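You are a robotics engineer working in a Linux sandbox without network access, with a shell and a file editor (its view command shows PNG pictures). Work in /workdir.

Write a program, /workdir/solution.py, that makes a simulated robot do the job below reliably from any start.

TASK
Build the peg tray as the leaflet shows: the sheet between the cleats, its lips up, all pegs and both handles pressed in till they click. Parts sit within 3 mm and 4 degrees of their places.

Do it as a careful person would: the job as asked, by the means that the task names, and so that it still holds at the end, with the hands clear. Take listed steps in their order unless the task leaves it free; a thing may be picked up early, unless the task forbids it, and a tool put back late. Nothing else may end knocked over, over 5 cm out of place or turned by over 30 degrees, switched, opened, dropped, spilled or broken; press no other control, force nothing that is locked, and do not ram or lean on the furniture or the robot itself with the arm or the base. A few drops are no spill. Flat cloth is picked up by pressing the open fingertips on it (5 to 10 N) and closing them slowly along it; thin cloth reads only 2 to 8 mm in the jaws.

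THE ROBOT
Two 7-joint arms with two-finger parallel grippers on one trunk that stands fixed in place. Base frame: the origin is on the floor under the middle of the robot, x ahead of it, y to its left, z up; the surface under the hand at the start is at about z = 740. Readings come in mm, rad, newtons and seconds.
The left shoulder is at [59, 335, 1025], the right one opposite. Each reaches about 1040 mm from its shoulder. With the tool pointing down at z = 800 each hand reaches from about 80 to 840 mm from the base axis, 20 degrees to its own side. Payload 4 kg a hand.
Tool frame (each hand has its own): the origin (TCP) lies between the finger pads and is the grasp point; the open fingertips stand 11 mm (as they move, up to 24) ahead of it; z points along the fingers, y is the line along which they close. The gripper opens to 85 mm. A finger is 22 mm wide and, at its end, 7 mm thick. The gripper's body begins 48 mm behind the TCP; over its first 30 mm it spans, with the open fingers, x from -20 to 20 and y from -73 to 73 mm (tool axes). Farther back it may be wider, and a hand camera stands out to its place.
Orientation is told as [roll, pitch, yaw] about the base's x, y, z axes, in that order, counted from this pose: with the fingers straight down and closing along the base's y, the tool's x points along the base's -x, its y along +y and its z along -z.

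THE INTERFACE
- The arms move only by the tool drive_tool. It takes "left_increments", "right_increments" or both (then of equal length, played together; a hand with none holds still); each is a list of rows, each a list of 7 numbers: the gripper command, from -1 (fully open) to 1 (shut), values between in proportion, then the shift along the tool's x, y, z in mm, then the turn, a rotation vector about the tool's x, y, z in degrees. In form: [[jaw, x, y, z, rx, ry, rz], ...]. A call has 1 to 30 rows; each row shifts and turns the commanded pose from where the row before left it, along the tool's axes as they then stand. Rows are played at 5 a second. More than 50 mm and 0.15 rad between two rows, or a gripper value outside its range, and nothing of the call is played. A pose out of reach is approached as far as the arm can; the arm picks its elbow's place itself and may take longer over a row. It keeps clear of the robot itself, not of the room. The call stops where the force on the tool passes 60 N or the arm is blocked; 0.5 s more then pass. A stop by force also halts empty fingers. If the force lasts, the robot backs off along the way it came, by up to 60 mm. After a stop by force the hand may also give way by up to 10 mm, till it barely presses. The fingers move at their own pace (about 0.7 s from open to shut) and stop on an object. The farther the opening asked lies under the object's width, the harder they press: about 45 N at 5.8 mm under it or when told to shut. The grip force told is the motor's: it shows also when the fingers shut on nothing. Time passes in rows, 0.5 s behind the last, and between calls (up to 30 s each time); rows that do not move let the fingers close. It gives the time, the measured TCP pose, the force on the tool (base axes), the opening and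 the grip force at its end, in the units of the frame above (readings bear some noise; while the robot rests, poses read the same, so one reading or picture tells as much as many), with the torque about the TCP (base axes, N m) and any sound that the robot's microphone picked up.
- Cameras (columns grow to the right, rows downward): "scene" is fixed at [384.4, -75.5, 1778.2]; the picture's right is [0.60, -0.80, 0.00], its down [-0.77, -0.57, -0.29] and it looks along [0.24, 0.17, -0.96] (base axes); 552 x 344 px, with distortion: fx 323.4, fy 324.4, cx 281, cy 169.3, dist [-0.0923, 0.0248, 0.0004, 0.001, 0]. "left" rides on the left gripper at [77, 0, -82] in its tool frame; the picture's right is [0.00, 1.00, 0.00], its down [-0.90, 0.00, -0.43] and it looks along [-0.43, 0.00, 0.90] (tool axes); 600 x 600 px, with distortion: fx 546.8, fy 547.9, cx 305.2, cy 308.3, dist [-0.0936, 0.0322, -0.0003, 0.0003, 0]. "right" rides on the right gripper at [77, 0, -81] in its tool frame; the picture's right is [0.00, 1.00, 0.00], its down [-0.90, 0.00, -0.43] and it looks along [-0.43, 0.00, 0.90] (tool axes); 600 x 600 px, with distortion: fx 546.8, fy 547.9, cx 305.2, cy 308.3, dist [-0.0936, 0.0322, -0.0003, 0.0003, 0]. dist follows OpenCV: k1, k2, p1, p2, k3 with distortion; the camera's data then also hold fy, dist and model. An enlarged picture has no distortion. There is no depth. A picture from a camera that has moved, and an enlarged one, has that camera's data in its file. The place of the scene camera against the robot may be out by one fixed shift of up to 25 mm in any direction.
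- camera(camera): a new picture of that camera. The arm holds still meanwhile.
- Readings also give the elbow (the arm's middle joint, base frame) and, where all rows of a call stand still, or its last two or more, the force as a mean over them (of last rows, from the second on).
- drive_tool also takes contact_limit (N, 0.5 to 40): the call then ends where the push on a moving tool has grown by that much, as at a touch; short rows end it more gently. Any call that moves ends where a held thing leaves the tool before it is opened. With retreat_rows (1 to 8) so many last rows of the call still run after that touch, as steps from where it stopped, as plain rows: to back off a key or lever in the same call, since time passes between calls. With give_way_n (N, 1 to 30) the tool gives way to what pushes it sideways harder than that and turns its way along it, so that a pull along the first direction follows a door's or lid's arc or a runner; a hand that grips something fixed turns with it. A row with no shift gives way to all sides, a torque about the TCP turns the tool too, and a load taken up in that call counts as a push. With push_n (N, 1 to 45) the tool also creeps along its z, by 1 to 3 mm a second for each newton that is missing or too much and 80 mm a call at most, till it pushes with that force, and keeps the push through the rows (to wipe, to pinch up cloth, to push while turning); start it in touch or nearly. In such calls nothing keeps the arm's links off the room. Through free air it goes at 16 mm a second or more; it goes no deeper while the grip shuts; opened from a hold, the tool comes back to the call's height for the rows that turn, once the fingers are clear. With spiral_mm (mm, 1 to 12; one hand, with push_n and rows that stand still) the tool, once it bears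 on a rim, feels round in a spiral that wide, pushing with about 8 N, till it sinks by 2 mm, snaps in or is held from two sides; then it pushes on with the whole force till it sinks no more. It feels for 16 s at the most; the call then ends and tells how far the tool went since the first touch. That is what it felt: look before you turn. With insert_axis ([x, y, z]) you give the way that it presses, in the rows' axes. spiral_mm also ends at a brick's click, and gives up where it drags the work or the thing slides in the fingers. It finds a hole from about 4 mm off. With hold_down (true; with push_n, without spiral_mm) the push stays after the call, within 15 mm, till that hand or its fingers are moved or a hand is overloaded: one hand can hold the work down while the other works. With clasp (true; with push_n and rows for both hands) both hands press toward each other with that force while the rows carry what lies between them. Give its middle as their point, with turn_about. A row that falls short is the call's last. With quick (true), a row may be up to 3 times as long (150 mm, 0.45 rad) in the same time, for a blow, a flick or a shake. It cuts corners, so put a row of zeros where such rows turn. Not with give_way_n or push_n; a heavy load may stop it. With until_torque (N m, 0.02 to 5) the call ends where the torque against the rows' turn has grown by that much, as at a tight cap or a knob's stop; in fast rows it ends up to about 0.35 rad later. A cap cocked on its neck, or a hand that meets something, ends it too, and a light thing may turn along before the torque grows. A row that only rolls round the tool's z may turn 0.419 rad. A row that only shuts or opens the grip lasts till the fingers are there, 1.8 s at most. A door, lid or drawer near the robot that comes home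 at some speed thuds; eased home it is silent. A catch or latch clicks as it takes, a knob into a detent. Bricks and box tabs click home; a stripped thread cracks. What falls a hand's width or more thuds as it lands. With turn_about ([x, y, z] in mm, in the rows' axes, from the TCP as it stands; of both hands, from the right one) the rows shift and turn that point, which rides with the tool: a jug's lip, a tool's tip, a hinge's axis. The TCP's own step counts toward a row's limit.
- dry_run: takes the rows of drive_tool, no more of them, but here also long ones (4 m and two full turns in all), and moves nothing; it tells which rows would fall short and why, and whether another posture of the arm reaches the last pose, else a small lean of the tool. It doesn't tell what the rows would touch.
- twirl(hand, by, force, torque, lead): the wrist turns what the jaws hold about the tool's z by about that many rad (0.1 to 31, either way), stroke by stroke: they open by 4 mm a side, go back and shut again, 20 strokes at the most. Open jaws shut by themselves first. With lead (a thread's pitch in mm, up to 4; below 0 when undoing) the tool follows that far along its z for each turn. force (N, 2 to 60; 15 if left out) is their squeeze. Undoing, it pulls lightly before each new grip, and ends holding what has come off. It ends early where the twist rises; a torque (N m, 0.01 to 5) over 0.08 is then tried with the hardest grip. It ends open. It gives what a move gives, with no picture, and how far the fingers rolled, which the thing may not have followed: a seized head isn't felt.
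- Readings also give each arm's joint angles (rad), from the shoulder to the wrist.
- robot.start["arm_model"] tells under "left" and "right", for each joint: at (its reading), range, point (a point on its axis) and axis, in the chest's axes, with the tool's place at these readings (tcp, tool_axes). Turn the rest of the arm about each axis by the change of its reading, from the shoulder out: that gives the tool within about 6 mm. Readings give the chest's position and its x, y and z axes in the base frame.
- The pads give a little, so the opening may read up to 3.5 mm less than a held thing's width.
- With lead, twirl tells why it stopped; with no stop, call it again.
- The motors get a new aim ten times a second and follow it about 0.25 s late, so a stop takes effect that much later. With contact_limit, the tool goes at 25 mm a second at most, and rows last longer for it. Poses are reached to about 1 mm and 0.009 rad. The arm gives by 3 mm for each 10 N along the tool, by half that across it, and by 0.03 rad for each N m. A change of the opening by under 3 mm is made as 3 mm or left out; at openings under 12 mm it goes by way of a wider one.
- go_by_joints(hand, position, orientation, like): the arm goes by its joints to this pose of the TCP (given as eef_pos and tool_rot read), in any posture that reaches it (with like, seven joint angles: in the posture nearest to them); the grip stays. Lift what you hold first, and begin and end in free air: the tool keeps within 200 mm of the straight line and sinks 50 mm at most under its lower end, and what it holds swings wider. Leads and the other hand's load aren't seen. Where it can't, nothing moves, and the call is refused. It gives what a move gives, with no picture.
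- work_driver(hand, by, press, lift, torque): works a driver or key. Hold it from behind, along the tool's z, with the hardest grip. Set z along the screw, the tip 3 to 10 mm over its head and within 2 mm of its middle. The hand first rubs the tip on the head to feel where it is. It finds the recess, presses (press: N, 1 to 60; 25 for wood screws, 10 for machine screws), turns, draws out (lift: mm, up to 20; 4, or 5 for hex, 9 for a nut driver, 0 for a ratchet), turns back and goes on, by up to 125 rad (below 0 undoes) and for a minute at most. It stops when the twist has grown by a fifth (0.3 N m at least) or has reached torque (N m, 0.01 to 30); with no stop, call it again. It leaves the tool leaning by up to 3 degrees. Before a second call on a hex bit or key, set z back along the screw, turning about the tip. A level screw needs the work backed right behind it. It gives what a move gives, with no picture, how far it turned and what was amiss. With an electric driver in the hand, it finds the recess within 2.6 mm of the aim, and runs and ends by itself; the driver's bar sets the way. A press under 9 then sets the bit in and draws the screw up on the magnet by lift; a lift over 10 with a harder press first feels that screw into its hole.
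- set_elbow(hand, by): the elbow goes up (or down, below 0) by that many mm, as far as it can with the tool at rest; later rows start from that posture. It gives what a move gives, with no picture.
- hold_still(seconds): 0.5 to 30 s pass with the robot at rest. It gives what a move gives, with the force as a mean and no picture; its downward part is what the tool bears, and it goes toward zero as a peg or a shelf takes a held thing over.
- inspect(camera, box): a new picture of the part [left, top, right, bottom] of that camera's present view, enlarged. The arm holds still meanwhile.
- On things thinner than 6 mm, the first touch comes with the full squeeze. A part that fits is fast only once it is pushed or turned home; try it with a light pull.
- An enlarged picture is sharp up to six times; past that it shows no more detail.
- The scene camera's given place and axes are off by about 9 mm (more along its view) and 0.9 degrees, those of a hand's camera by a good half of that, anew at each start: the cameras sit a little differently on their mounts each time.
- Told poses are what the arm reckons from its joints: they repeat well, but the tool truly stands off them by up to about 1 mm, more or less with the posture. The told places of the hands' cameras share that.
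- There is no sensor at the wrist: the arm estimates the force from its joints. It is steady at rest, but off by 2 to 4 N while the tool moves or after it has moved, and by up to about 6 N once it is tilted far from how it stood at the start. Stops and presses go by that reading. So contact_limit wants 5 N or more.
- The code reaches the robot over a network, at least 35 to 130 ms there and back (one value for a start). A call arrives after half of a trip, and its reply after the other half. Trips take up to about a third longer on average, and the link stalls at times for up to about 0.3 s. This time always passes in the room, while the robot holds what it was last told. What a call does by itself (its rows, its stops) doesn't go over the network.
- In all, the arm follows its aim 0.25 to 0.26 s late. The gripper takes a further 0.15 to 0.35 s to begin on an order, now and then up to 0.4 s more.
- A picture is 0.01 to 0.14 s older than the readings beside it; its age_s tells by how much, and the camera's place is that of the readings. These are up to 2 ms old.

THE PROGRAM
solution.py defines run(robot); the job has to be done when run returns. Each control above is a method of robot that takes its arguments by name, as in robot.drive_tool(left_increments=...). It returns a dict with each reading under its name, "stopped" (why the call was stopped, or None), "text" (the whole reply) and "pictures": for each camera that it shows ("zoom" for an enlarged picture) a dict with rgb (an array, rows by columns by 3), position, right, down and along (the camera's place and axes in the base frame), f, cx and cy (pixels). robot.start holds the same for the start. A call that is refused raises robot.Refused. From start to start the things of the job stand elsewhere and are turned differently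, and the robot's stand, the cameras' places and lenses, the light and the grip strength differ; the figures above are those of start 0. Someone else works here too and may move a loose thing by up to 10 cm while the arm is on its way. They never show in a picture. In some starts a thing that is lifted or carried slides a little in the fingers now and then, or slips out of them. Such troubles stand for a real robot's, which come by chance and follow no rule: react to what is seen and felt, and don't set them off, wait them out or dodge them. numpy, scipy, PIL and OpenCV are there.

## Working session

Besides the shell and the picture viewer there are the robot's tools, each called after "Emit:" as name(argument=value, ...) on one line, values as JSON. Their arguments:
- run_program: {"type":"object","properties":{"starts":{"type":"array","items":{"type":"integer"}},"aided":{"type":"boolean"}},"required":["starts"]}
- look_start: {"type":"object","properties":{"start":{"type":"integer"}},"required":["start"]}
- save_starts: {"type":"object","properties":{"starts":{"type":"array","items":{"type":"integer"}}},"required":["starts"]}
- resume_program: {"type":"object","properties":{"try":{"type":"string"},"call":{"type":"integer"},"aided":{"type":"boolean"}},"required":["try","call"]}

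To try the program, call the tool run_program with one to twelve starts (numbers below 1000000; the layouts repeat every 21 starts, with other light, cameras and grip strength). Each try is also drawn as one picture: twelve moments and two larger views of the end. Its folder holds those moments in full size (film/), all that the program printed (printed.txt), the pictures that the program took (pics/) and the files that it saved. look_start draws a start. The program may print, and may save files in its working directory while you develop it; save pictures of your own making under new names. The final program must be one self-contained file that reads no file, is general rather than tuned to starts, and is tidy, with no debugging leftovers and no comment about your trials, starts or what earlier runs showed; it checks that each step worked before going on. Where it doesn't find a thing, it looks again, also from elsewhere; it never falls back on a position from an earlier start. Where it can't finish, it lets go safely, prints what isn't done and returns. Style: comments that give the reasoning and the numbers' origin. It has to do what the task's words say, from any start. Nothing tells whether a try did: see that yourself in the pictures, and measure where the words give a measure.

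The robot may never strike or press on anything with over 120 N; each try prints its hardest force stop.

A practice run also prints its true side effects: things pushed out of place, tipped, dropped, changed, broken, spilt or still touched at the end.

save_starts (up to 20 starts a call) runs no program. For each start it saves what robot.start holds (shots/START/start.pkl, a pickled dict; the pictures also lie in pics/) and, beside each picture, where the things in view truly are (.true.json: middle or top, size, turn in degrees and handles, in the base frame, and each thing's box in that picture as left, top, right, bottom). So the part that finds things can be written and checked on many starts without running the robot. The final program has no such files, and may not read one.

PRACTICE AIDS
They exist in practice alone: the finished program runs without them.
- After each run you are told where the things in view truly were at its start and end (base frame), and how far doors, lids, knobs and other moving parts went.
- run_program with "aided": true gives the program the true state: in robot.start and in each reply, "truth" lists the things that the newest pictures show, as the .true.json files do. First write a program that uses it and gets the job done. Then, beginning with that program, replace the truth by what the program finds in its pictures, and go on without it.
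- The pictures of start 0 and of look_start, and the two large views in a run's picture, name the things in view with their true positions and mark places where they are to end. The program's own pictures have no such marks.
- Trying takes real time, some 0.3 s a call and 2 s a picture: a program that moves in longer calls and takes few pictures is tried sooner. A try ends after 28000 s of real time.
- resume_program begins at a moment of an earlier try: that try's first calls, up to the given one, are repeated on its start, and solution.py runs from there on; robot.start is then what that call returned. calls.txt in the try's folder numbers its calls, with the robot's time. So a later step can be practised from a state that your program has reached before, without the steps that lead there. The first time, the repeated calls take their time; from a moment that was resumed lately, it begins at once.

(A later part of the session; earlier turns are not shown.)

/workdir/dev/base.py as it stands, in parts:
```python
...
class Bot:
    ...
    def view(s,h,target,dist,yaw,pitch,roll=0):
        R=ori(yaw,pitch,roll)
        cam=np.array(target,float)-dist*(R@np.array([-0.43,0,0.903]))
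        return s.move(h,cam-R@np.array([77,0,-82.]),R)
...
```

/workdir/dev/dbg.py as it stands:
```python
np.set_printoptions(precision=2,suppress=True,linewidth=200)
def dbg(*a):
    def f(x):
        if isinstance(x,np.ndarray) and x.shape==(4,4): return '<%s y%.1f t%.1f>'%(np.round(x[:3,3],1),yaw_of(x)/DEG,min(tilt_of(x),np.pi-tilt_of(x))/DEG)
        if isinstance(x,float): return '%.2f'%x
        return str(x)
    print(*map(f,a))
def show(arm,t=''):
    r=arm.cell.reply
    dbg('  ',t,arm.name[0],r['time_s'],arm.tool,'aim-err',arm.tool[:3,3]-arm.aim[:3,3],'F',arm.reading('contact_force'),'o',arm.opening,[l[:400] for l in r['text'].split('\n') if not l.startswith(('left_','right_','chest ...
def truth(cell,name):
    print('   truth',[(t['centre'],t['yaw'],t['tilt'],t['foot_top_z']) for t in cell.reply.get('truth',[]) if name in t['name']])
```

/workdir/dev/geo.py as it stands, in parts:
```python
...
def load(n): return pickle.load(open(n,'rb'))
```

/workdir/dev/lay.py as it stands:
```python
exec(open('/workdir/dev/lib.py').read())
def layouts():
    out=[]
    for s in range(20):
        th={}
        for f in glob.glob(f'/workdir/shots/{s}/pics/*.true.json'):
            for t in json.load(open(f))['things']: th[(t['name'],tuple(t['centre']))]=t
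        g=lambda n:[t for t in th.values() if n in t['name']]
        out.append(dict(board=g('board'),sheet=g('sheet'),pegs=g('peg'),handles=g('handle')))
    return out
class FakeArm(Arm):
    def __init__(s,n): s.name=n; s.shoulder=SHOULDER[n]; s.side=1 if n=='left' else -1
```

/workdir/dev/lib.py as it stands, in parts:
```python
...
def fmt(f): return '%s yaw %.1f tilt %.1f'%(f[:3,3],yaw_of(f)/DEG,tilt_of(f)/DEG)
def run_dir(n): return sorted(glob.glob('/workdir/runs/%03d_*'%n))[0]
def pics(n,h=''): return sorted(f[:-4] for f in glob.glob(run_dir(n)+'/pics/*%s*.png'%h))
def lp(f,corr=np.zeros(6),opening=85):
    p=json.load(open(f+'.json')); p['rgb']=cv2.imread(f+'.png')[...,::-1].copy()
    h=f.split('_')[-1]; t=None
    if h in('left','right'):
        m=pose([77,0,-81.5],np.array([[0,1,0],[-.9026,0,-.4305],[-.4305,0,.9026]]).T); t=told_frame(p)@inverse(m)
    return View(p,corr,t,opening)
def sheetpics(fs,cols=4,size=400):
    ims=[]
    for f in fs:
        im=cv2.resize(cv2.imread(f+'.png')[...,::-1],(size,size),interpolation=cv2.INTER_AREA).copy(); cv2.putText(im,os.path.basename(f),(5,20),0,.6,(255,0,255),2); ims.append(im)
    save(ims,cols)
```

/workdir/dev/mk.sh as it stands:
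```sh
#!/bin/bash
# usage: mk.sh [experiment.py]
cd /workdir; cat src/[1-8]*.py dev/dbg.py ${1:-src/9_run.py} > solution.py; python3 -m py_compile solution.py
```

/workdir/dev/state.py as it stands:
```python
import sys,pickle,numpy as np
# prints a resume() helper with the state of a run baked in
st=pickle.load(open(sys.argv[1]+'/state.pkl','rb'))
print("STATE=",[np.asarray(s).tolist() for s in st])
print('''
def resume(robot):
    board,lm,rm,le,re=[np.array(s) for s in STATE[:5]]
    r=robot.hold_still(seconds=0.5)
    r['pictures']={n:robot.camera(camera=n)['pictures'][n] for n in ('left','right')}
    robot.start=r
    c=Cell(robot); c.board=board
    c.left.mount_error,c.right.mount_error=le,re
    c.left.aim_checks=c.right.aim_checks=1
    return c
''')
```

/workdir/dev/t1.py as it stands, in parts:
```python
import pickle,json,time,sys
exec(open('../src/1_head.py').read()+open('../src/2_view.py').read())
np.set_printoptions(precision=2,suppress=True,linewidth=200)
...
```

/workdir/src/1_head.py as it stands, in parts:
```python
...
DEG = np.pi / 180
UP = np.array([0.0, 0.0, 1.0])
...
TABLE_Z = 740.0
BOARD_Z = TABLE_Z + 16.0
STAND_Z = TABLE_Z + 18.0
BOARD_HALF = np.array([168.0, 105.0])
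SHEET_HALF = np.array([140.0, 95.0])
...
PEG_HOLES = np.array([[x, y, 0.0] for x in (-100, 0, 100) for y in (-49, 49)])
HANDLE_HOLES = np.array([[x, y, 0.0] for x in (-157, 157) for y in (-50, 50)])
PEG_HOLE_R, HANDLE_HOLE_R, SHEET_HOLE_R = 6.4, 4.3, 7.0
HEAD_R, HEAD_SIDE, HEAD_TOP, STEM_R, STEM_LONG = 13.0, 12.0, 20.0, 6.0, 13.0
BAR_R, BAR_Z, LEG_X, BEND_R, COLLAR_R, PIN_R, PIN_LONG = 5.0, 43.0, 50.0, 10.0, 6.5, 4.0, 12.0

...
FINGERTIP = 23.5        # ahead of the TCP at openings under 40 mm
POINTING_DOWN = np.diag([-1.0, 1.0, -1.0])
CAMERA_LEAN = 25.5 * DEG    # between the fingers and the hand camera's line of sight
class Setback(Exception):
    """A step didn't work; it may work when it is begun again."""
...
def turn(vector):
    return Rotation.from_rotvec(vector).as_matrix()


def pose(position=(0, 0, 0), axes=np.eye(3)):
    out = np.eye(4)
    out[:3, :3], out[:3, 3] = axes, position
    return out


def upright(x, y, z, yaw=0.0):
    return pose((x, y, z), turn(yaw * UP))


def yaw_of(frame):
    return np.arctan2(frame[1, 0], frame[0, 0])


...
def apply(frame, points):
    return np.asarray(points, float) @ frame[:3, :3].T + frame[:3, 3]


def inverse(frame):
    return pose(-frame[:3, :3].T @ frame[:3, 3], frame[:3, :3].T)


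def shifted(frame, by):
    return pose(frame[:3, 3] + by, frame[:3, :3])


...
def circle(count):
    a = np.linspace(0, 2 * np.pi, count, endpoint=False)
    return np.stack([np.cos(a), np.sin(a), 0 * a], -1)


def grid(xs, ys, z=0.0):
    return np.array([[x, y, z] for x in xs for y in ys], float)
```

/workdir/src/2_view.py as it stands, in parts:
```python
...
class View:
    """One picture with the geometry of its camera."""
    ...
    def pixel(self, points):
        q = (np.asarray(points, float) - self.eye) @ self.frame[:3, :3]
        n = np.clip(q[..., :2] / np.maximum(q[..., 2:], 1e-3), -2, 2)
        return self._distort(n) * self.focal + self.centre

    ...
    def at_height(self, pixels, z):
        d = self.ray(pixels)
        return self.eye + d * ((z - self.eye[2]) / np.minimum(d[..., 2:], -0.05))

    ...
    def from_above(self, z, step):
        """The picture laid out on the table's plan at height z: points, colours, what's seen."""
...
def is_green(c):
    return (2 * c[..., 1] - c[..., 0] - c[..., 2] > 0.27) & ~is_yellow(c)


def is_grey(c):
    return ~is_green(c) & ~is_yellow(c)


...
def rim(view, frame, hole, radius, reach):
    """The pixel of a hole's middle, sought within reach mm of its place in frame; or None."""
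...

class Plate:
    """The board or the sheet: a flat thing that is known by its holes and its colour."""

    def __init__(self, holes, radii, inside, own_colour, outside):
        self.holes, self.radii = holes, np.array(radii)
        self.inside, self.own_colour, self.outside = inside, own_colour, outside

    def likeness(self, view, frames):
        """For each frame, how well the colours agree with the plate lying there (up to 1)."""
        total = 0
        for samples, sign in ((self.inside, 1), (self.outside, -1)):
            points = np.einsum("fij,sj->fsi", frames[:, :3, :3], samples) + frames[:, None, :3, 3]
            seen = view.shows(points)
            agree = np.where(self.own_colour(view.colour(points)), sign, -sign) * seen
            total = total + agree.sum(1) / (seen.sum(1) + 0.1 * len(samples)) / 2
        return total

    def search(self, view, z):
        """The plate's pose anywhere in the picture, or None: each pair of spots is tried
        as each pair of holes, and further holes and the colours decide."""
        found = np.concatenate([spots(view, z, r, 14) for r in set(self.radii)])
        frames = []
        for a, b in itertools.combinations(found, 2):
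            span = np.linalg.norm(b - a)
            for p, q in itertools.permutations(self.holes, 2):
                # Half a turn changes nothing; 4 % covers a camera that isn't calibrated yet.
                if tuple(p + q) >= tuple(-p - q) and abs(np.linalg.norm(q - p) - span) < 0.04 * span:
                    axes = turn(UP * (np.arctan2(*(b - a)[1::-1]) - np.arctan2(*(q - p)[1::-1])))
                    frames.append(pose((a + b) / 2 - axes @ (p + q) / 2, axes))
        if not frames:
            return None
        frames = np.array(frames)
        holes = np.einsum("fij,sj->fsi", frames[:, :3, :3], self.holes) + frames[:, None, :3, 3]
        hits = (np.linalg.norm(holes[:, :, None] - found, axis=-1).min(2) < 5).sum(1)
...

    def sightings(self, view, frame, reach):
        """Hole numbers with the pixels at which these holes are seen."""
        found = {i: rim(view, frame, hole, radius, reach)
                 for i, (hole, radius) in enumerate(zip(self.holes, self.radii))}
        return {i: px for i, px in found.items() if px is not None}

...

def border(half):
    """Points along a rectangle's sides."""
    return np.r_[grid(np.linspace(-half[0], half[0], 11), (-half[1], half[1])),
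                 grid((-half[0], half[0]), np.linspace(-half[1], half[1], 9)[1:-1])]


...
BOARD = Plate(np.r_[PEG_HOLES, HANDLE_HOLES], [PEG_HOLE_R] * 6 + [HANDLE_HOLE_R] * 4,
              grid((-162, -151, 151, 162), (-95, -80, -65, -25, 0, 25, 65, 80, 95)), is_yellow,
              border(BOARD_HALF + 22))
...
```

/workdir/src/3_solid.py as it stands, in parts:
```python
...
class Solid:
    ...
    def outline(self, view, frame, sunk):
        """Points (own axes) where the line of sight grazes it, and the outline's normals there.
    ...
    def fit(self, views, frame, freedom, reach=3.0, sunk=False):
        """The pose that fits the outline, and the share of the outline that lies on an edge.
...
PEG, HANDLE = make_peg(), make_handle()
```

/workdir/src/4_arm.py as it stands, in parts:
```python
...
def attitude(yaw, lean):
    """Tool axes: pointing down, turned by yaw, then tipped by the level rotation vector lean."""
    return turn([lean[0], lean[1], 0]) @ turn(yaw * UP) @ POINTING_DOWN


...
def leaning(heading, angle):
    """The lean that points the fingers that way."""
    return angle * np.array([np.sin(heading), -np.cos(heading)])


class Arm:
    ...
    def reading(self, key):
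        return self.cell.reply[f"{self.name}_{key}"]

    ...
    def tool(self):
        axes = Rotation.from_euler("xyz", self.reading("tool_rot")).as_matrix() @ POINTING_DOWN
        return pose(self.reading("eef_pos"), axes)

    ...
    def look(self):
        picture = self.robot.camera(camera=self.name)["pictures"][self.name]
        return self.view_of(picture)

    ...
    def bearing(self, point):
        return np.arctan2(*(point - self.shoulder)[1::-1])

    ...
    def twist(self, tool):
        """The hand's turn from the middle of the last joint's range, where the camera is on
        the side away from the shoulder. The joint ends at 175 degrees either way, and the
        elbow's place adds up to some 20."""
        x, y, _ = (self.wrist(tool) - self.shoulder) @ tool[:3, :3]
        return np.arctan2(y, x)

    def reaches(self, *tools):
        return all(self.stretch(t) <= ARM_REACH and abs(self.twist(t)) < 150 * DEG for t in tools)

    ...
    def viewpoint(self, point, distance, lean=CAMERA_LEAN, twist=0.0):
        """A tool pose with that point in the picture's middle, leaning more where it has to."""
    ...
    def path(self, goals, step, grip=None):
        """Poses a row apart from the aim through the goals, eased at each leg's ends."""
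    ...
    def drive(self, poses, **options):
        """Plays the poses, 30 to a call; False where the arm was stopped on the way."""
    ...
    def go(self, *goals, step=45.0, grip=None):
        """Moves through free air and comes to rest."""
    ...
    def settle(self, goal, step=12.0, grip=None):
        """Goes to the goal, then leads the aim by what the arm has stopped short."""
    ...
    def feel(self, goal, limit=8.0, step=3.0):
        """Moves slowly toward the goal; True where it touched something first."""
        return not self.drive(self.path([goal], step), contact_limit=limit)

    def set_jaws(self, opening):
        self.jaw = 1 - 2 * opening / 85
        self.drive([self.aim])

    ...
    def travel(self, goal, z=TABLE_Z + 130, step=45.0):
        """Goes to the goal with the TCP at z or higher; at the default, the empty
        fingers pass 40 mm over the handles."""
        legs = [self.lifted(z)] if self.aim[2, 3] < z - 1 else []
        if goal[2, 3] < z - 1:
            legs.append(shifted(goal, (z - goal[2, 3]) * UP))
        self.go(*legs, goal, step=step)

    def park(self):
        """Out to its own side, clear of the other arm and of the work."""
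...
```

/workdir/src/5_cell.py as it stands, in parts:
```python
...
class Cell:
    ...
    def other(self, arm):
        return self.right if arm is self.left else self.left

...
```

View /tmp/a.png

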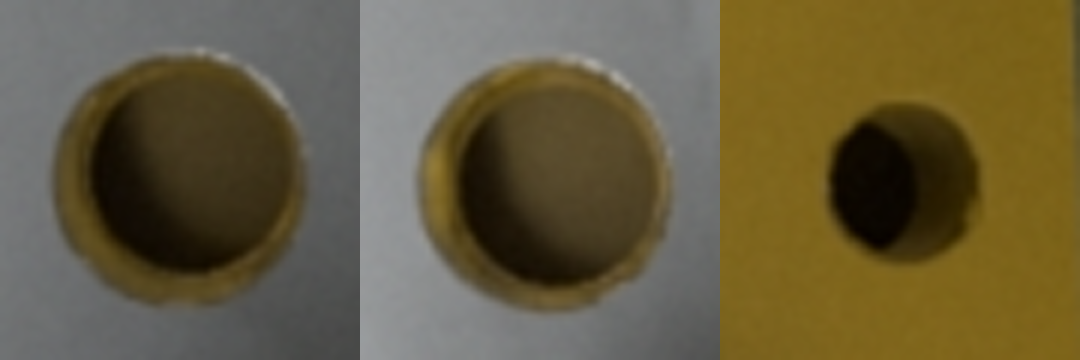

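```bash
cd /workdir && cat > src/7_parts.py <<'E'


# ---------------------------------------------------------------- pegs and handles

SLIDE_ON_TOP = np.array([9, 9, 1e-3, 1e-6, 1e-6, 0.2])


def plan_peg(cell, peg, seat):
    """Arm, its place on the peg, and peg and seat turned to face that arm. At the least lean
    the camera looks straight down on peg and hole."""
    for lean, arm in itertools.product(CAMERA_LEAN + np.arange(0, 16, 3) * DEG, (cell.left, cell.right)):
        axes = attitude(np.pi, leaning(0, lean))
        hold = pose((2.8 + 11 * np.sin(lean)) * UP - FINGERTIP * axes[:, 2], axes)
        ends = [upright(*f[:3, 3], arm.bearing(f[:3, 3])) for f in (peg, seat)]
        if arm.reaches(*(shifted(f @ hold, 30 * UP) for f in ends)):
            return arm, hold, *ends
    raise Setback("a peg is out of reach")


def plan_handle(cell, handle, seat):
    plans = []
    for arm, half, flip in itertools.product((cell.left, cell.right), (0, np.pi), (0, np.pi)):
        turned = seat @ upright(0, 0, 0, half)
        for along, across in itertools.product(np.arange(-45, 46, 3) * DEG, np.arange(-36, 37, 3) * DEG):
            axes = turn([across, 0, 0]) @ turn([0, along, 0]) @ turn(flip * UP) @ POINTING_DOWN
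            hold = pose(BAR_Z * UP - 10 * axes[:, 2], axes)
            ends = [shifted(f @ hold, 30 * UP) for f in (handle, turned)]
            # With the camera on the low side it would come near the work.
            if axes[2, 0] > -0.45 and arm.reaches(*ends):
                cost = np.hypot(along, 1.3 * across) + 0.05 * sum(abs(arm.twist(t)) for t in ends)
                plans.append((cost, arm, hold, handle, turned))
    if not plans:
        raise Setback("a handle is out of reach")
    return min(plans, key=lambda plan: plan[0])[1:]


def press(arm):
    clicks, rest = arm.cell.clicks, np.array(arm.reading("contact_force"))
    for _ in range(20):
        arm.drive([shifted(arm.aim, -3 * UP)] * 3)
        show(arm, "press")
        if arm.cell.clicks > clicks or arm.reading("contact_force")[2] - rest[2] > 42:
            break
    return arm.cell.clicks > clicks
E
(python3 dev/state.py runs/010_start0; cat <<'E'
def run(robot):
    c=resume(robot)
    for k,(xy,e) in enumerate([((740,-65),-1),((740,-135),1)]):
        P=upright(*xy,757); seat=c.board@upright(-157*e,0,0,np.pi/2)
        a,hold,P,seat=plan_handle(c,P,seat); dbg(a.name,hold,seat)
        c.other(a).park()
        a.travel(shifted(P@hold,70*UP)); a.set_jaws(26)
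        v=a.look(); P,q=HANDLE.fit([v],P,SLIDE_ON_TOP,5,True); dbg('handle',P,q)
        a.go(shifted(P@hold,25*UP),step=20); a.settle(P@hold); show(a,'at')
        a.set_jaws(0); G=inverse(a.tool)@P; show(a,'shut')
        a.go(shifted(a.aim,20*UP),step=5); show(a,'out')
        a.go(shifted(a.aim,55*UP),step=15)
        fr=np.array([2,.5,1,4*DEG,2*DEG,1*DEG])
        v=a.look(); P2,q=HANDLE.fit([v],v.tool@G,fr,3); d=inverse(v.tool@G)@P2; dbg('held',d,Rotation.from_matrix(d[:3,:3]).as_rotvec(degrees=True),q)
        a.go(shifted(seat,70*UP)@inverse(G),step=25,grip=G)
        v=a.look(); P2,q=HANDLE.fit([v],v.tool@G,fr,3); d=inverse(v.tool@G)@P2; dbg('held',d,Rotation.from_matrix(d[:3,:3]).as_rotvec(degrees=True),q)
        a.go(shifted(seat,40*UP)@upright(0,25,0)@inverse(G),step=25,grip=G)
        v=a.look(); P2,q=HANDLE.fit([v],v.tool@G,fr,3); d=inverse(v.tool@G)@P2; dbg('held',d,Rotation.from_matrix(d[:3,:3]).as_rotvec(degrees=True),q)
        dbg([ (i,v.at_height(px,756)-apply(c.board,BOARD.holes[i])) for i,px in BOARD.sightings(v,c.board,4).items()])
        a.settle(shifted(seat,16*UP)@inverse(G)); show(a,'over'); a.look()
        o=c.other(a); o.travel(o.viewpoint(seat[:3,3]+20*UP,380,75*DEG)); o.look()
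        t=a.feel(shifted(a.aim,-14*UP),6,1.5); show(a,'felt %s h=%.1f'%(t,(a.tool@G)[2,3]-756))
        h=(a.tool@G)[2,3]-756
        o.look()
        if h>10:
            a.drive([a.aim]*2,push_n=25,spiral_mm=4,insert_axis=[float(x) for x in -UP@a.tool[:3,:3]]); show(a,'spiral')
        else: press(a)
        dbg(inverse(seat)@a.tool@G)
        a.go(shifted(a.tool,0*UP)); a.set_jaws(26); show(a,'open')
        a.go(shifted(a.aim,40*UP)); o.look(); print(c.robot.hold_still(seconds=.5).get('truth'))
E
) > dev/e3.py; dev/mk.sh dev/e3.py
```

```text
(no output)
```

Emit:
resume_program(try="010_start0", call=57)

```text
start 0: the program crashed; ended at 207 s after 58 calls; force stops 0; side effects: pt handle1 is still touched; picture: runs/012_start0/film.png
truly, at the start (base frame, mm): tray board middle [682.0, 187.0, 750.0], turned -110.0 degrees; facing sheet middle [685.0, 534.0, 749.0], turned 174.0 degrees; locating peg middle [555.0, -52.0, 761.0], turned -90.0 degrees; locating peg middle [555.0, -100.0, 761.0], turned -90.0 degrees; locating peg middle [555.0, -148.0, 761.0], turned -90.0 degrees; locating peg middle [605.0, -52.0, 761.0], turned -90.0 degrees; locating peg middle [605.0, -100.0, 761.0], turned -90.0 degrees; locating peg middle [605.0, -148.0, 761.0], turned -90.0 degrees; carrying handle middle [740.0, -65.0, 775.0], turned -90.0 degrees; carrying handle middle [740.0, -135.0, 775.0], turned -90.0 degrees
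truly, at the end (base frame, mm): tray board middle [680.0, 187.0, 750.0], turned -111.0 degrees; facing sheet middle [680.0, 188.0, 765.0], turned 69.0 degrees; locating peg middle [555.0, -52.0, 761.0], turned -90.0 degrees; locating peg middle [555.0, -100.0, 761.0], turned -90.0 degrees; locating peg middle [555.0, -148.0, 761.0], turned -90.0 degrees; locating peg middle [605.0, -52.0, 761.0], turned -90.0 degrees; locating peg middle [605.0, -100.0, 761.0], turned -90.0 degrees; locating peg middle [605.0, -148.0, 761.0], turned -90.0 degrees; carrying handle middle [735.0, 334.0, 776.0], turned -111.0 degrees; carrying handle middle [625.0, 40.0, 790.0], turned -110.0 degrees; leaflet middle [993.0, 166.0, 873.0], turned -100.0 degrees
-0.5] y-0.4 t1.2> [-0.97 -0.7  -0.42] 0.72
held <[-0.7  0.3 -1. ] y-0.3 t0.9> [-0.4  -0.81 -0.3 ] 0.77
[(4, array([-0.27, -0.25, -0.  ])), (5, array([-0.79,  0.45, -0.  ])), (8, array([-0.28,  0.08, -0.  ]))]
   over l 142.60 <[735.6 334.6 825.1] y-19.9 t15.7> aim-err [-0.76 -0.04 -0.5 ] F [1.9, -0.8, -0.7] o 9.50 
   felt True h=10.8 l 149.70 <[735.8 335.  819.7] y-19.6 t15.9> aim-err [0. 0. 0.] F [1.6, -0.5, 0.4] o 9.50 ["stopped in row 8 (left hand): the force on the tool changed by as much as was asked; the commanded pose now lies on the row's line, as far along as the tool got"]
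   spiral l 167.80 <[732.7 332.8 808.8] y-19.7 t16.6> aim-err [0. 0. 0.] F [2.3, -5.4, 7.4] o 9.50 ['the left tool went since the first touch: [-3.4, -2.0, -2.7]']
<[-1.3 -3.1 -0.1] y-0.3 t0.6>
   open l 170.70 <[732.7 333.1 808.9] y-19.6 t16.7> aim-err [0.  0.2 0.1] F [0.7, -3.0, -0.9] o 25.80 
None
right <[-0.5  0.  53. ] y-0.0 t3.0> <[626.3  39.1 756. ] y-20.6 t0.0>
handle <[ 741.8 -136.1  757. ] y0.2 t0.0> 0.26
   at r 188.30 <[ 741.1 -135.9  810.2] y0.0 t2.8> aim-err [-0.14  0.05  0.4 ] F [-0.7, 1.3, 0.7] o 25.80 
   shut r 189.70 <[ 741.6 -136.   809.7] y0.4 t2.6> aim-err [ 0.36 -0.05 -0.1 ] F [-0.7, 1.3, 0.1] o 9.50 
   out r 191.70 <[ 741.6 -135.9  830.2] y0.4 t2.6> aim-err [0.36 0.05 0.4 ] F [-0.2, -1.0, -2.7] o 9.50 
held <[-2.3  0.4 -1.9] y1.2 t2.7> [1.15 2.45 1.16] 0.43
held <[-1.6  1.1  0.1] y0.4 t1.2> [1.21 0.11 0.39] 0.93
held <[-2.  -0.2  0.4] y0.4 t1.6> [-0.6   1.45  0.42] 0.83
[(0, array([-1.64,  0.75, -0.  ])), (6, array([-1.84,  0.47, -0.  ]))]
   over r 203.30 <[626.2  39.3 824.7] y-20.1 t2.6> aim-err [0.19 0.01 0.7 ] F [0.8, 0.7, 0.6] o 9.50 
Traceback (most recent call last):
  File "solution.py", line 926, in run
    o=c.other(a); o.travel(o.viewpoint(seat[:3,3]+20*UP,380,75*DEG)); o.look()
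                  ~~~~~~~~^^^^^^^^^^^^^^^^^^^^^^^^^^^^^^^^^^^^^^^^^^
  File "solution.py", line 657, in travel
    self.go(*legs, goal, step=step)
    ~~~~~~~^^^^^^^^^^^^^^^^^^^^^^^^
  File "solution.py", line 615, in go
    if not self.drive(poses + poses[-1:]):
           ~~~~~~~~~~^^^^^^^^^^^^^^^^^^^^
  File "solution.py", line 607, in drive
    raise Setback(f"the {self.name} arm can't reach there")
<run_path>.Setback: the left arm can't reach there
```

```bash
cd /workdir && head -9 runs/012_start0/printed.txt | cut -c1-250; cat > /tmp/t.py <<'E'
exec(open('dev/lib.py').read())
f=[p for p in pics(12) if int(os.path.basename(p)[:3])>76]; print([os.path.basename(p) for p in f])
sheetpics(f[:12],4,400)
E
python3 /tmp/t.py
```

```text
left <[-2.6  1.  52.6] y1.6 t16.1> <[736.8 333.  756. ] y-20.6 t0.0>
handle <[739.7 -65.4 757. ] y0.4 t0.0> 0.46
   at l 126.10 <[737.7 -64.  809.8] y1.6 t16.1> aim-err [ 0.6   0.65 -0.43] F [0.2, -0.7, -1.1] o 25.80 
   shut l 127.50 <[737.7 -64.  809.9] y1.6 t16.1> aim-err [ 0.6   0.65 -0.33] F [0.4, -0.7, -1.2] o 9.50 
   out l 129.50 <[738.  -64.3 829.7] y1.6 t16.1> aim-err [ 0.72  0.28 -0.42] F [0.3, -0.5, 0.2] o 9.50 
held <[-0.8  0.1 -0.5] y0.1 t0.7> [-0.67 -0.22  0.09] 0.63
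held <[-2.   0.1 -0.5] y-0.4 t1.2> [-0.97 -0.7  -0.42] 0.72
held <[-0.7  0.3 -1. ] y-0.3 t0.9> [-0.4  -0.81 -0.3 ] 0.77
[(4, array([-0.27, -0.25, -0.  ])), (5, array([-0.79,  0.45, -0.  ])), (8, array([-0.28,  0.08, -0.  ]))]
['081_left', '092_left', '094_left', '097_left', '102_left', '105_right', '107_right', '113_right', '119_right', '129_right', '132_right', '134_right', '139_right']
```

View /tmp/a.png

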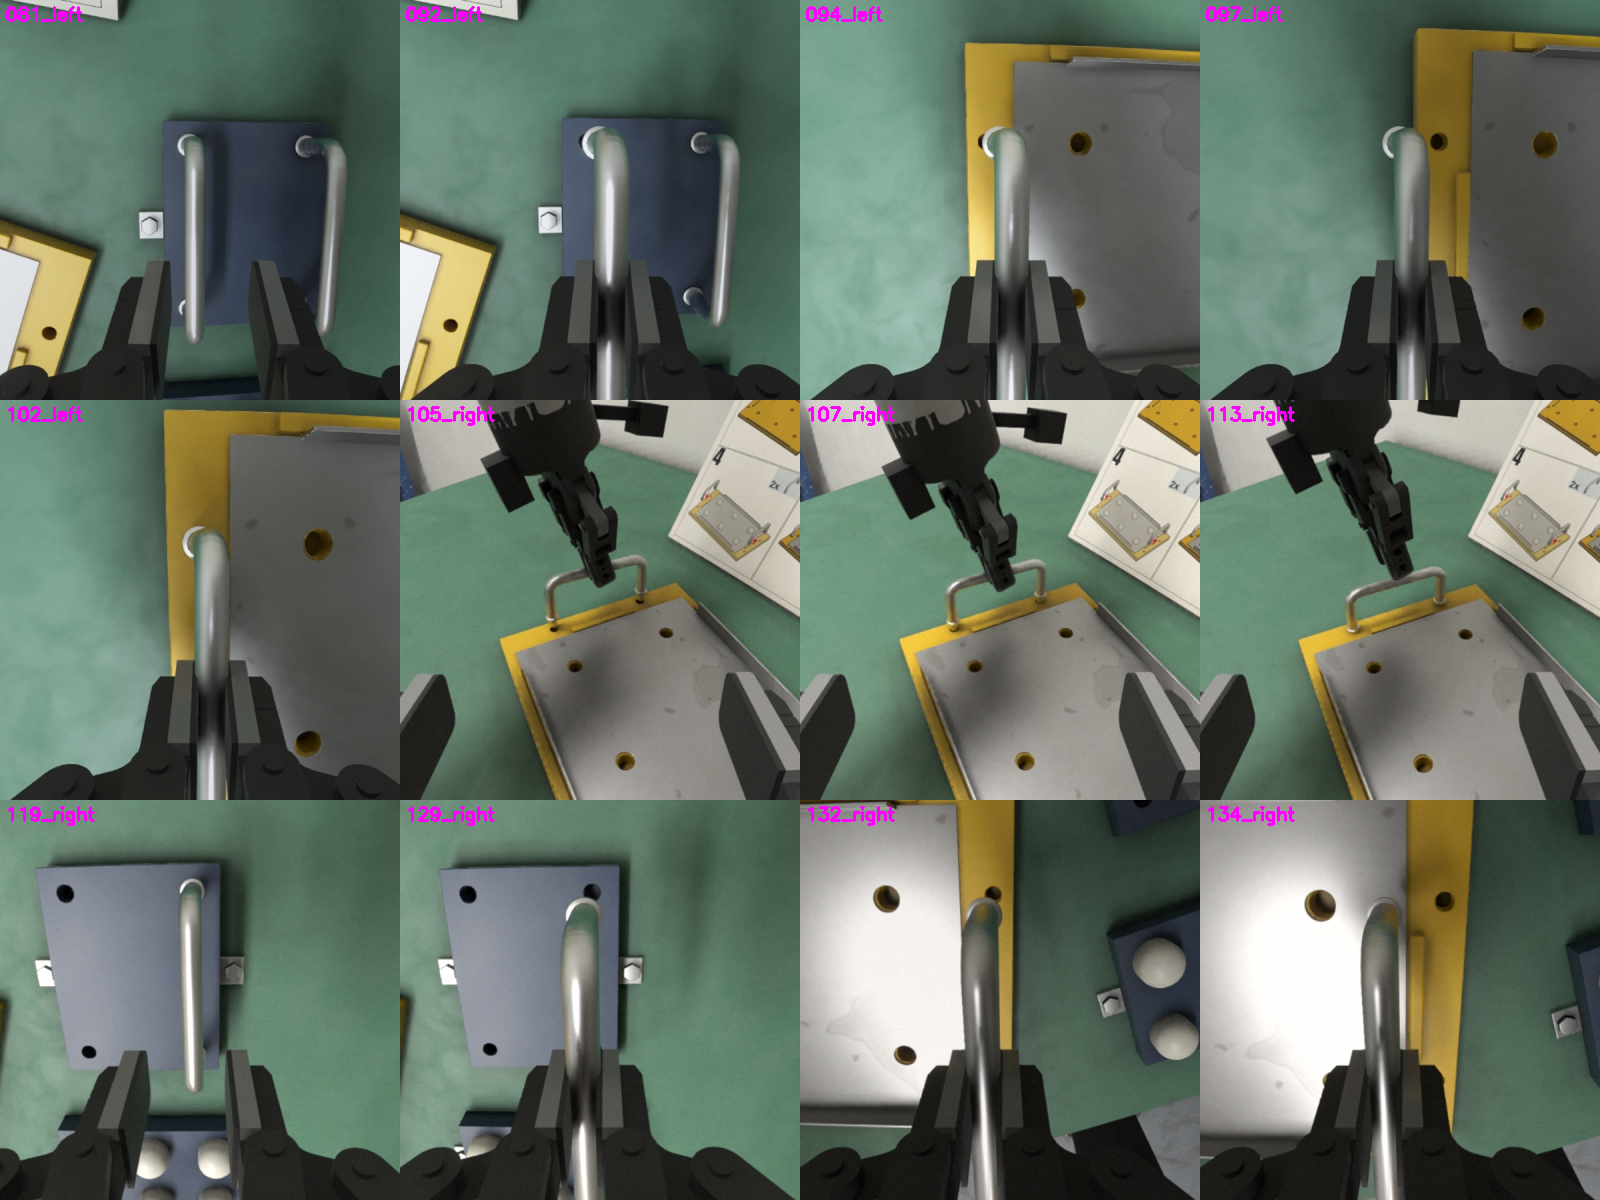

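```bash
cd /workdir && cat > /tmp/t.py <<'E'
exec(open('dev/lib.py').read())
st=pickle.load(open('runs/010_start0/state.pkl','rb')); le,re=st[3],st[4]
d=run_dir(12)+'/pics/'
def big(v,items,box,k=3):
    x0,y0,x1,y1=box
    im=cv2.resize(v.rgb.astype(np.uint8)[y0:y1,x0:x1],None,fx=k,fy=k,interpolation=cv2.INTER_CUBIC).copy()
    for S,f,sunk,col in items:
        p,n=S.outline(v,f,sunk)
        for q in (v.pixel(apply(f,p))-[x0,y0]+.5)*k-.5: cv2.circle(im,(int(round(q[0]*16)),int(round(q[1]*16))),16,col,-1,cv2.LINE_AA,4)
    return im
v=lp(d+'081_left',le,26); a=big(v,[(HANDLE,upright(739.3,-66,757),True,(255,0,0)),(HANDLE,upright(739.3,-136,757),True,(255,0,0))],(240,180,540,540))
v=lp(d+'119_right',re,26); b=big(v,[(HANDLE,upright(740,-135,757),True,(255,0,0))],(200,100,400,460))
cv2.imwrite('/tmp/a.png',np.hstack([a,b])[...,::-1])
E
python3 /tmp/t.py
```

```text
(no output)
```

View /tmp/a.png

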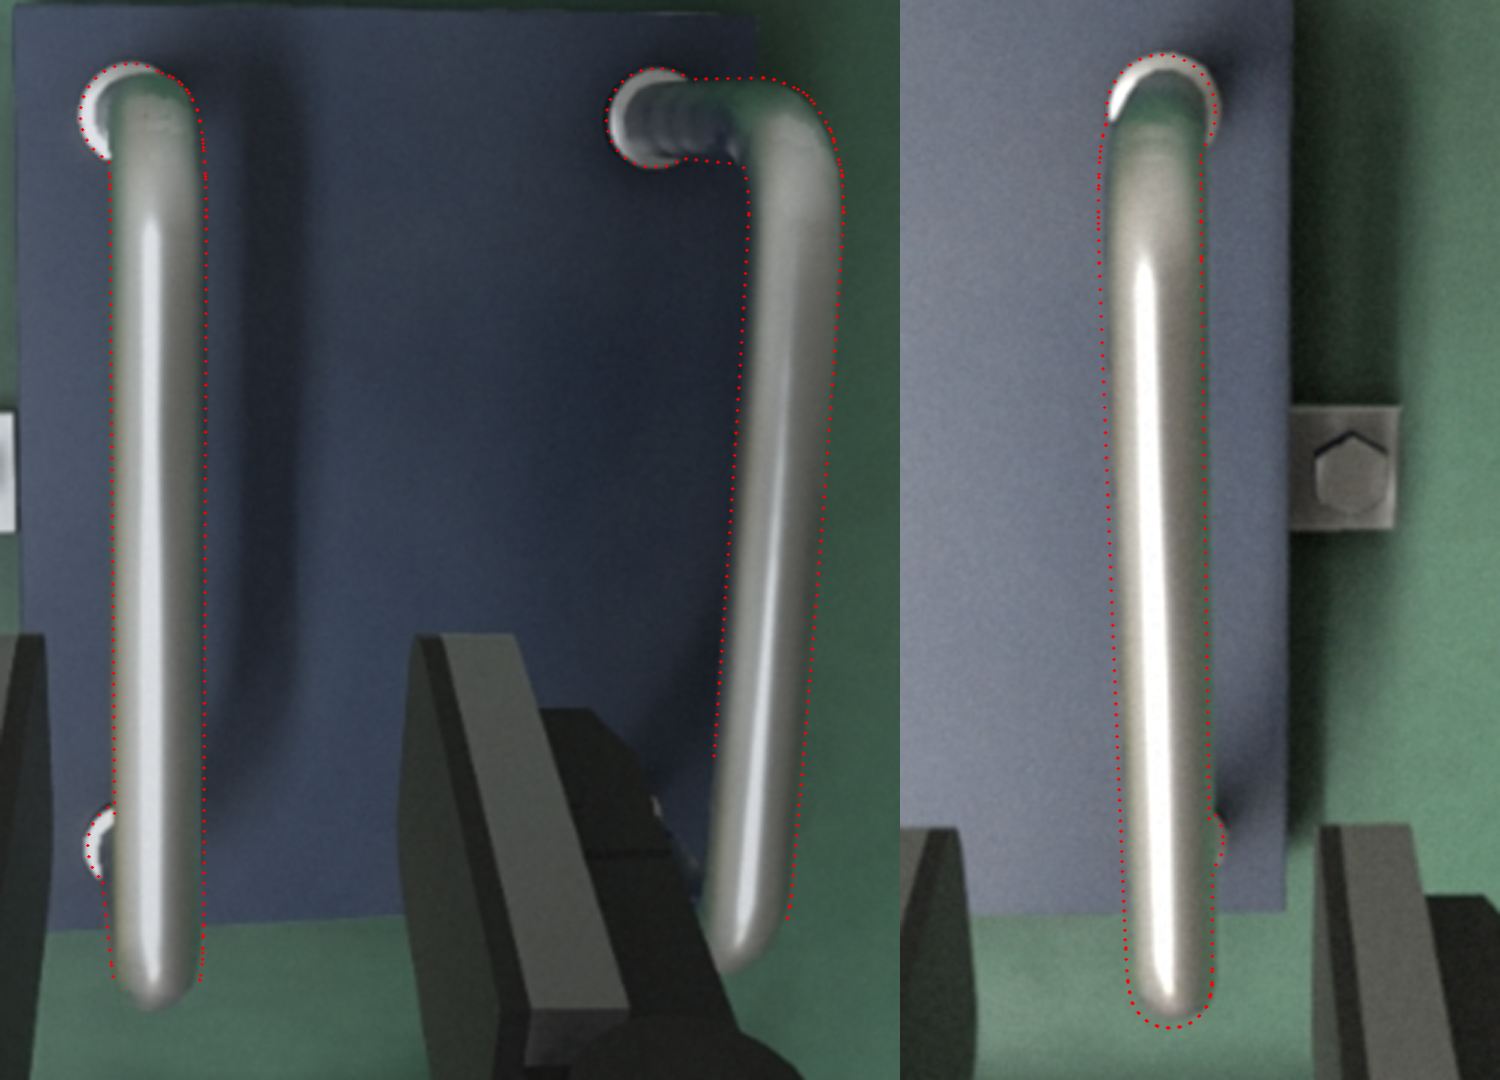

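```bash
cd /workdir && cat > /tmp/t.py <<'E'
exec(open('dev/lib.py').read())
st=pickle.load(open('runs/010_start0/state.pkl','rb')); le,re=st[3],st[4]
def test(v,pts,rs):
  for z in (756,757,758):
    for r in rs:
        out=[rim(v,upright(0,0,z),np.array([*p,0.]),r,4) for p in pts]
        print(z,r,[None if o is None else v.at_height(o,z)[:2] for o in out])
v=lp(run_dir(12)+'/pics/129_right',re,10); test(v,[(690,-65),(790,-65)],[4.3,4.8])
v=lp(run_dir(12)+'/pics/119_right',re,26); test(v,[(690,-65),(790,-65)],[4.3])
v=lp(run_dir(8)+'/pics/145_left',le,38); test(v,[(555,-52),(555,-100),(555,-148),(605,-52)],[6.4,7])
sheetpics([run_dir(8)+'/pics/145_left',run_dir(12)+'/pics/129_right'],2,600)
E
python3 /tmp/t.py
```

```text
756 4.3 [array([690.2 , -65.76]), array([790.14, -65.67])]
756 4.8 [array([690.2 , -65.76]), array([790.16, -65.66])]
757 4.3 [array([690.79, -66.13]), array([790.26, -66.03])]
757 4.8 [array([690.78, -66.13]), array([790.27, -66.03])]
758 4.3 [array([691.37, -66.5 ]), array([790.37, -66.41])]
758 4.8 [array([691.37, -66.5 ]), array([790.38, -66.4 ])]
756 4.3 [array([690.14, -65.55]), array([790.12, -65.46])]
757 4.3 [array([690.72, -65.92]), array([790.2 , -65.83])]
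758 4.3 [array([691.31, -66.29]), array([790.29, -66.21])]
756 6.4 [None, None, array([ 552.68, -149.34]), None]
756 7 [None, None, array([ 552.68, -149.35]), None]
757 6.4 [None, None, array([ 552.98, -149.06]), None]
757 7 [None, None, array([ 552.98, -149.06]), None]
758 6.4 [None, None, array([ 553.28, -148.77]), None]
758 7 [None, None, array([ 553.28, -148.78]), None]
```

View /tmp/a.png

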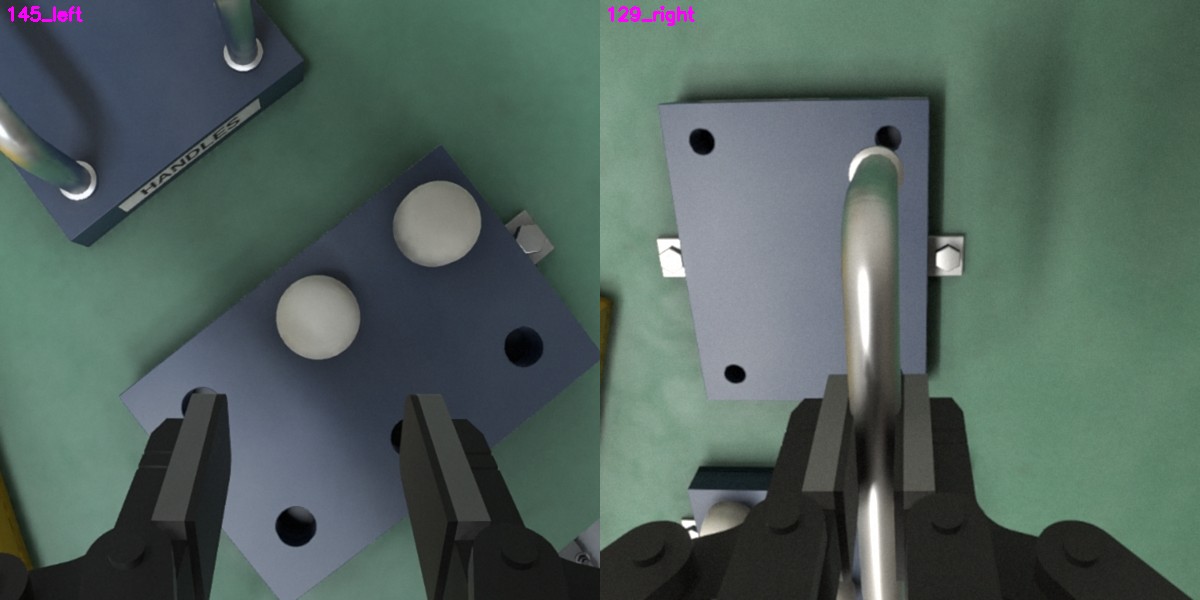

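```bash
cd /workdir && python3 - <<'E'
s=open('src/2_view.py').read()
old=s[s.index("class Plate:"):s.index("    def sightings(")]
new='''class Plate:
    """A flat thing that is known by the colour along its border and by its holes."""

    def __init__(self, holes, radii, half=None, border=None, own_colour=None):
        self.holes, self.radii = np.array(holes, float), np.array(radii)
        self.half, self.border, self.own_colour = half, border, own_colour

    def search(self, view, z, step=3.0):
        """Its pose to about 3 mm and 1 degree anywhere in the picture, or None: a template
        asks for its own colour just inside the outline and for another just outside."""
        points, colours, seen = view.from_above(z, step)
        votes = (np.where(self.own_colour(colours), 1, -1) * seen).astype(np.float32)
        span = int(np.hypot(*self.half) / step) + 8
        around = np.stack(np.meshgrid(*[np.arange(-span, span + 1) * step] * 2), -1)
        best = (0.45, None)     # 1 is a full match, half of the outline in sight gives 0.5
        for yaw in np.arange(0, 180, 2) * DEG:
            out = abs(around @ turn(yaw * UP)[:2, :2]) - self.half
            inside = (out.max(-1) < 0) & (out > -self.border).any(-1)
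            outside = (out.max(-1) > 0) & (out.max(-1) < 18)
            template = (inside / inside.sum() - outside / outside.sum()).astype(np.float32) / 2
            match = cv2.filter2D(votes, -1, template, borderType=cv2.BORDER_CONSTANT)
            if match.max() > best[0]:
                best = (match.max(), upright(*points.reshape(-1, 3)[match.argmax()], yaw))
        return best[1]

'''
s=s.replace(old,new)
s=s[:s.index("def border(half):")]+'''# The sheet leaves 28 mm at the board's ends bare, and 10 along its sides.
BOARD = Plate(np.r_[PEG_HOLES, HANDLE_HOLES], [PEG_HOLE_R] * 6 + [HANDLE_HOLE_R] * 4,
              BOARD_HALF, np.array([24, 8]), is_yellow)
SHEET = Plate(PEG_HOLES, [SHEET_HOLE_R] * 6, SHEET_HALF, np.array([30, 30]), is_grey)
BOARD_ENDS = Plate(HANDLE_HOLES, [HANDLE_HOLE_R] * 4)
PIN_HOLES = Plate(grid((-LEG_X, LEG_X), [0]), [HANDLE_HOLE_R] * 2)


def bars(view, z, step=2.0):
    """Poses of bright, straight bars as long as a handle's at height z, the likeliest first."""
    points, colours, seen = view.from_above(z, step)
    bright = colours[..., 0].copy()     # the table and the stands are poor in red
    around = np.stack(np.meshgrid(*[np.arange(-36, 37) * step] * 2), -1)

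    def mean(mask):
        return cv2.filter2D(bright, -1, (mask / mask.sum()).astype(np.float32))

    yaws, scores = np.arange(0, 180, 4) * DEG, []
    for yaw in yaws:
        x, y = np.moveaxis(around @ turn(yaw * UP)[:2, :2], -1, 0)
        thirds = [abs(x - at) < 16 for at in (-33, 0, 33)]
        ridge = [mean(third & (abs(y) < 3.5)) - np.maximum(*(mean(third & (abs(y - side) < 3)) for side in (-10, 10)))
                 for third in thirds]
        past_ends = np.maximum(*(mean((abs(x - end) < 5) & (abs(y) < 3.5)) for end in (-64, 64)))
        scores.append(np.minimum(np.min(ridge, 0), mean((abs(x) < 50) & (abs(y) < 3.5)) - past_ends)
                      + 0.5 * np.mean(ridge, 0))
    score, yaw = np.max(scores, 0) * seen, yaws[np.argmax(scores, 0)]
    peaks = np.flatnonzero((score == maximum_filter(score, 21)) & (score > 0.25))
    return [upright(*points.reshape(-1, 3)[k], yaw.flat[k]) for k in peaks[np.argsort(-score.flat[peaks])][:6]]
'''
s=s.replace('''def is_grey(c):''','''def is_blue(c):
    return (c[..., 2] - c[..., 0] > 0.1) & ~is_green(c)


def is_grey(c):''')
open('src/2_view.py','w').write(s)
s=open('src/1_head.py').read()
s=s.replace("STAND_Z = TABLE_Z + 18.0","PEG_STAND_Z, HANDLE_STAND_Z = TABLE_Z + 18.0, TABLE_Z + 16.0")
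s=s.replace("5.0, 43.0, 50.0, 10.0, 6.5, 4.0, 12.0","4.7, 44.0, 50.0, 10.0, 6.5, 4.0, 11.0").replace("STEM_R, STEM_LONG = 13.0,","STEM_R, STEM_LONG = 12.8,")
open('src/1_head.py','w').write(s)
E
cat > /tmp/t.py <<'E'
exec(open('dev/lay.py').read())
for s,L in enumerate(layouts()):
    st=pickle.load(open(f'shots/{s}/start.pkl','rb'))
    t=time.time(); v=View(st['pictures']['scene'])
    b=BOARD.search(v,756); sh=SHEET.search(v,742)
    e=lambda f,T:None if f is None else (np.round(f[:2,3]-T['centre'][:2]),round((yaw_of(f)/DEG-T['yaw']+90)%180-90))
    print(s,e(b,L['board'][0]),e(sh,L['sheet'][0]),L['sheet'][0]['tilt'],round(time.time()-t,1))
st=pickle.load(open('runs/010_start0/state.pkl','rb')); le,re=st[3],st[4]
for n,c,o in (('081_left',le,26),('119_right',re,26)):
    v=lp(run_dir(12)+'/pics/'+n,c,o); print([fmt(f) for f in bars(v,800)])
v=lp(run_dir(11)+'/pics/079_left',le,16); print(fmt(BOARD.search(v,756)))
E
python3 /tmp/t.py
```

```text
0 (array([-29.,  11.]), 0) (array([-29.,  18.]), 0) 0 2.6
1 (array([-4., 22.]), 0) (array([ 1., 17.]), 1) 0 2.7
2 (array([-22.,   2.]), -1) (array([-25.,   4.]), -1) 0 2.5
3 (array([-1., 38.]), 0) (array([-7., 40.]), -2) 0 3.1
4 (array([5., 9.]), -1) (array([ 194., -505.]), -75) 0 3.0
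5 (array([21.,  7.]), 0) (array([23., 10.]), 1) 0 2.8
6 (array([13.,  3.]), -1) (array([11., 16.]), 0) 0 3.1
7 (array([-6.,  8.]), 0) (array([-11.,  15.]), -1) 0 3.1
8 (array([2., 7.]), 0) (array([15., 21.]), -3) 0 2.9
9 (array([-7., 12.]), 1) (array([-5., 21.]), -1) 0 2.9
10 (array([ 1., 12.]), 0) (array([-1., 10.]), 0) 0 3.1
11 (array([-33.,  -6.]), 1) (array([-37.,  -2.]), -1) 0 3.2
12 (array([-19., -27.]), 2) (array([-19., -26.]), 0) 0 2.8
13 (array([ -6., -20.]), 0) (array([ 297., -568.]), 2) 0 2.6
14 (array([-23.,  15.]), -1) (array([-24.,  19.]), 1) 0 2.7
15 (array([-9.,  5.]), 1) (array([-6., 11.]), 0) 0 2.7
16 (array([-28., -17.]), -1) (array([-27., -22.]), 0) 0 2.8
17 (array([12., -6.]), 2) (array([ 8., -2.]), 0) 0 2.9
18 (array([-9., -7.]), 1) (array([-11.,  -3.]), -1) 0 3.2
19 (array([ 18., -17.]), 1) (array([ 13., -19.]), 1) 0 3.3
['[ 740.39 -135.84  800.  ] yaw 0.0 tilt 0.0', '[738.39 -63.84 800.  ] yaw 0.0 tilt 0.0']
['[ 737.57 -134.    800.  ] yaw 0.0 tilt 0.0']Traceback (most recent call last):
  File "/tmp/t.py", line 11, in <module>
    v=lp(run_dir(11)+'/pics/079_left',le,16); print(fmt(BOARD.search(v,756)))
                                                    ~~~^^^^^^^^^^^^^^^^^^^^^
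  File "<string>", line 17, in fmt
TypeError: 'NoneType' object is not subscriptable
```

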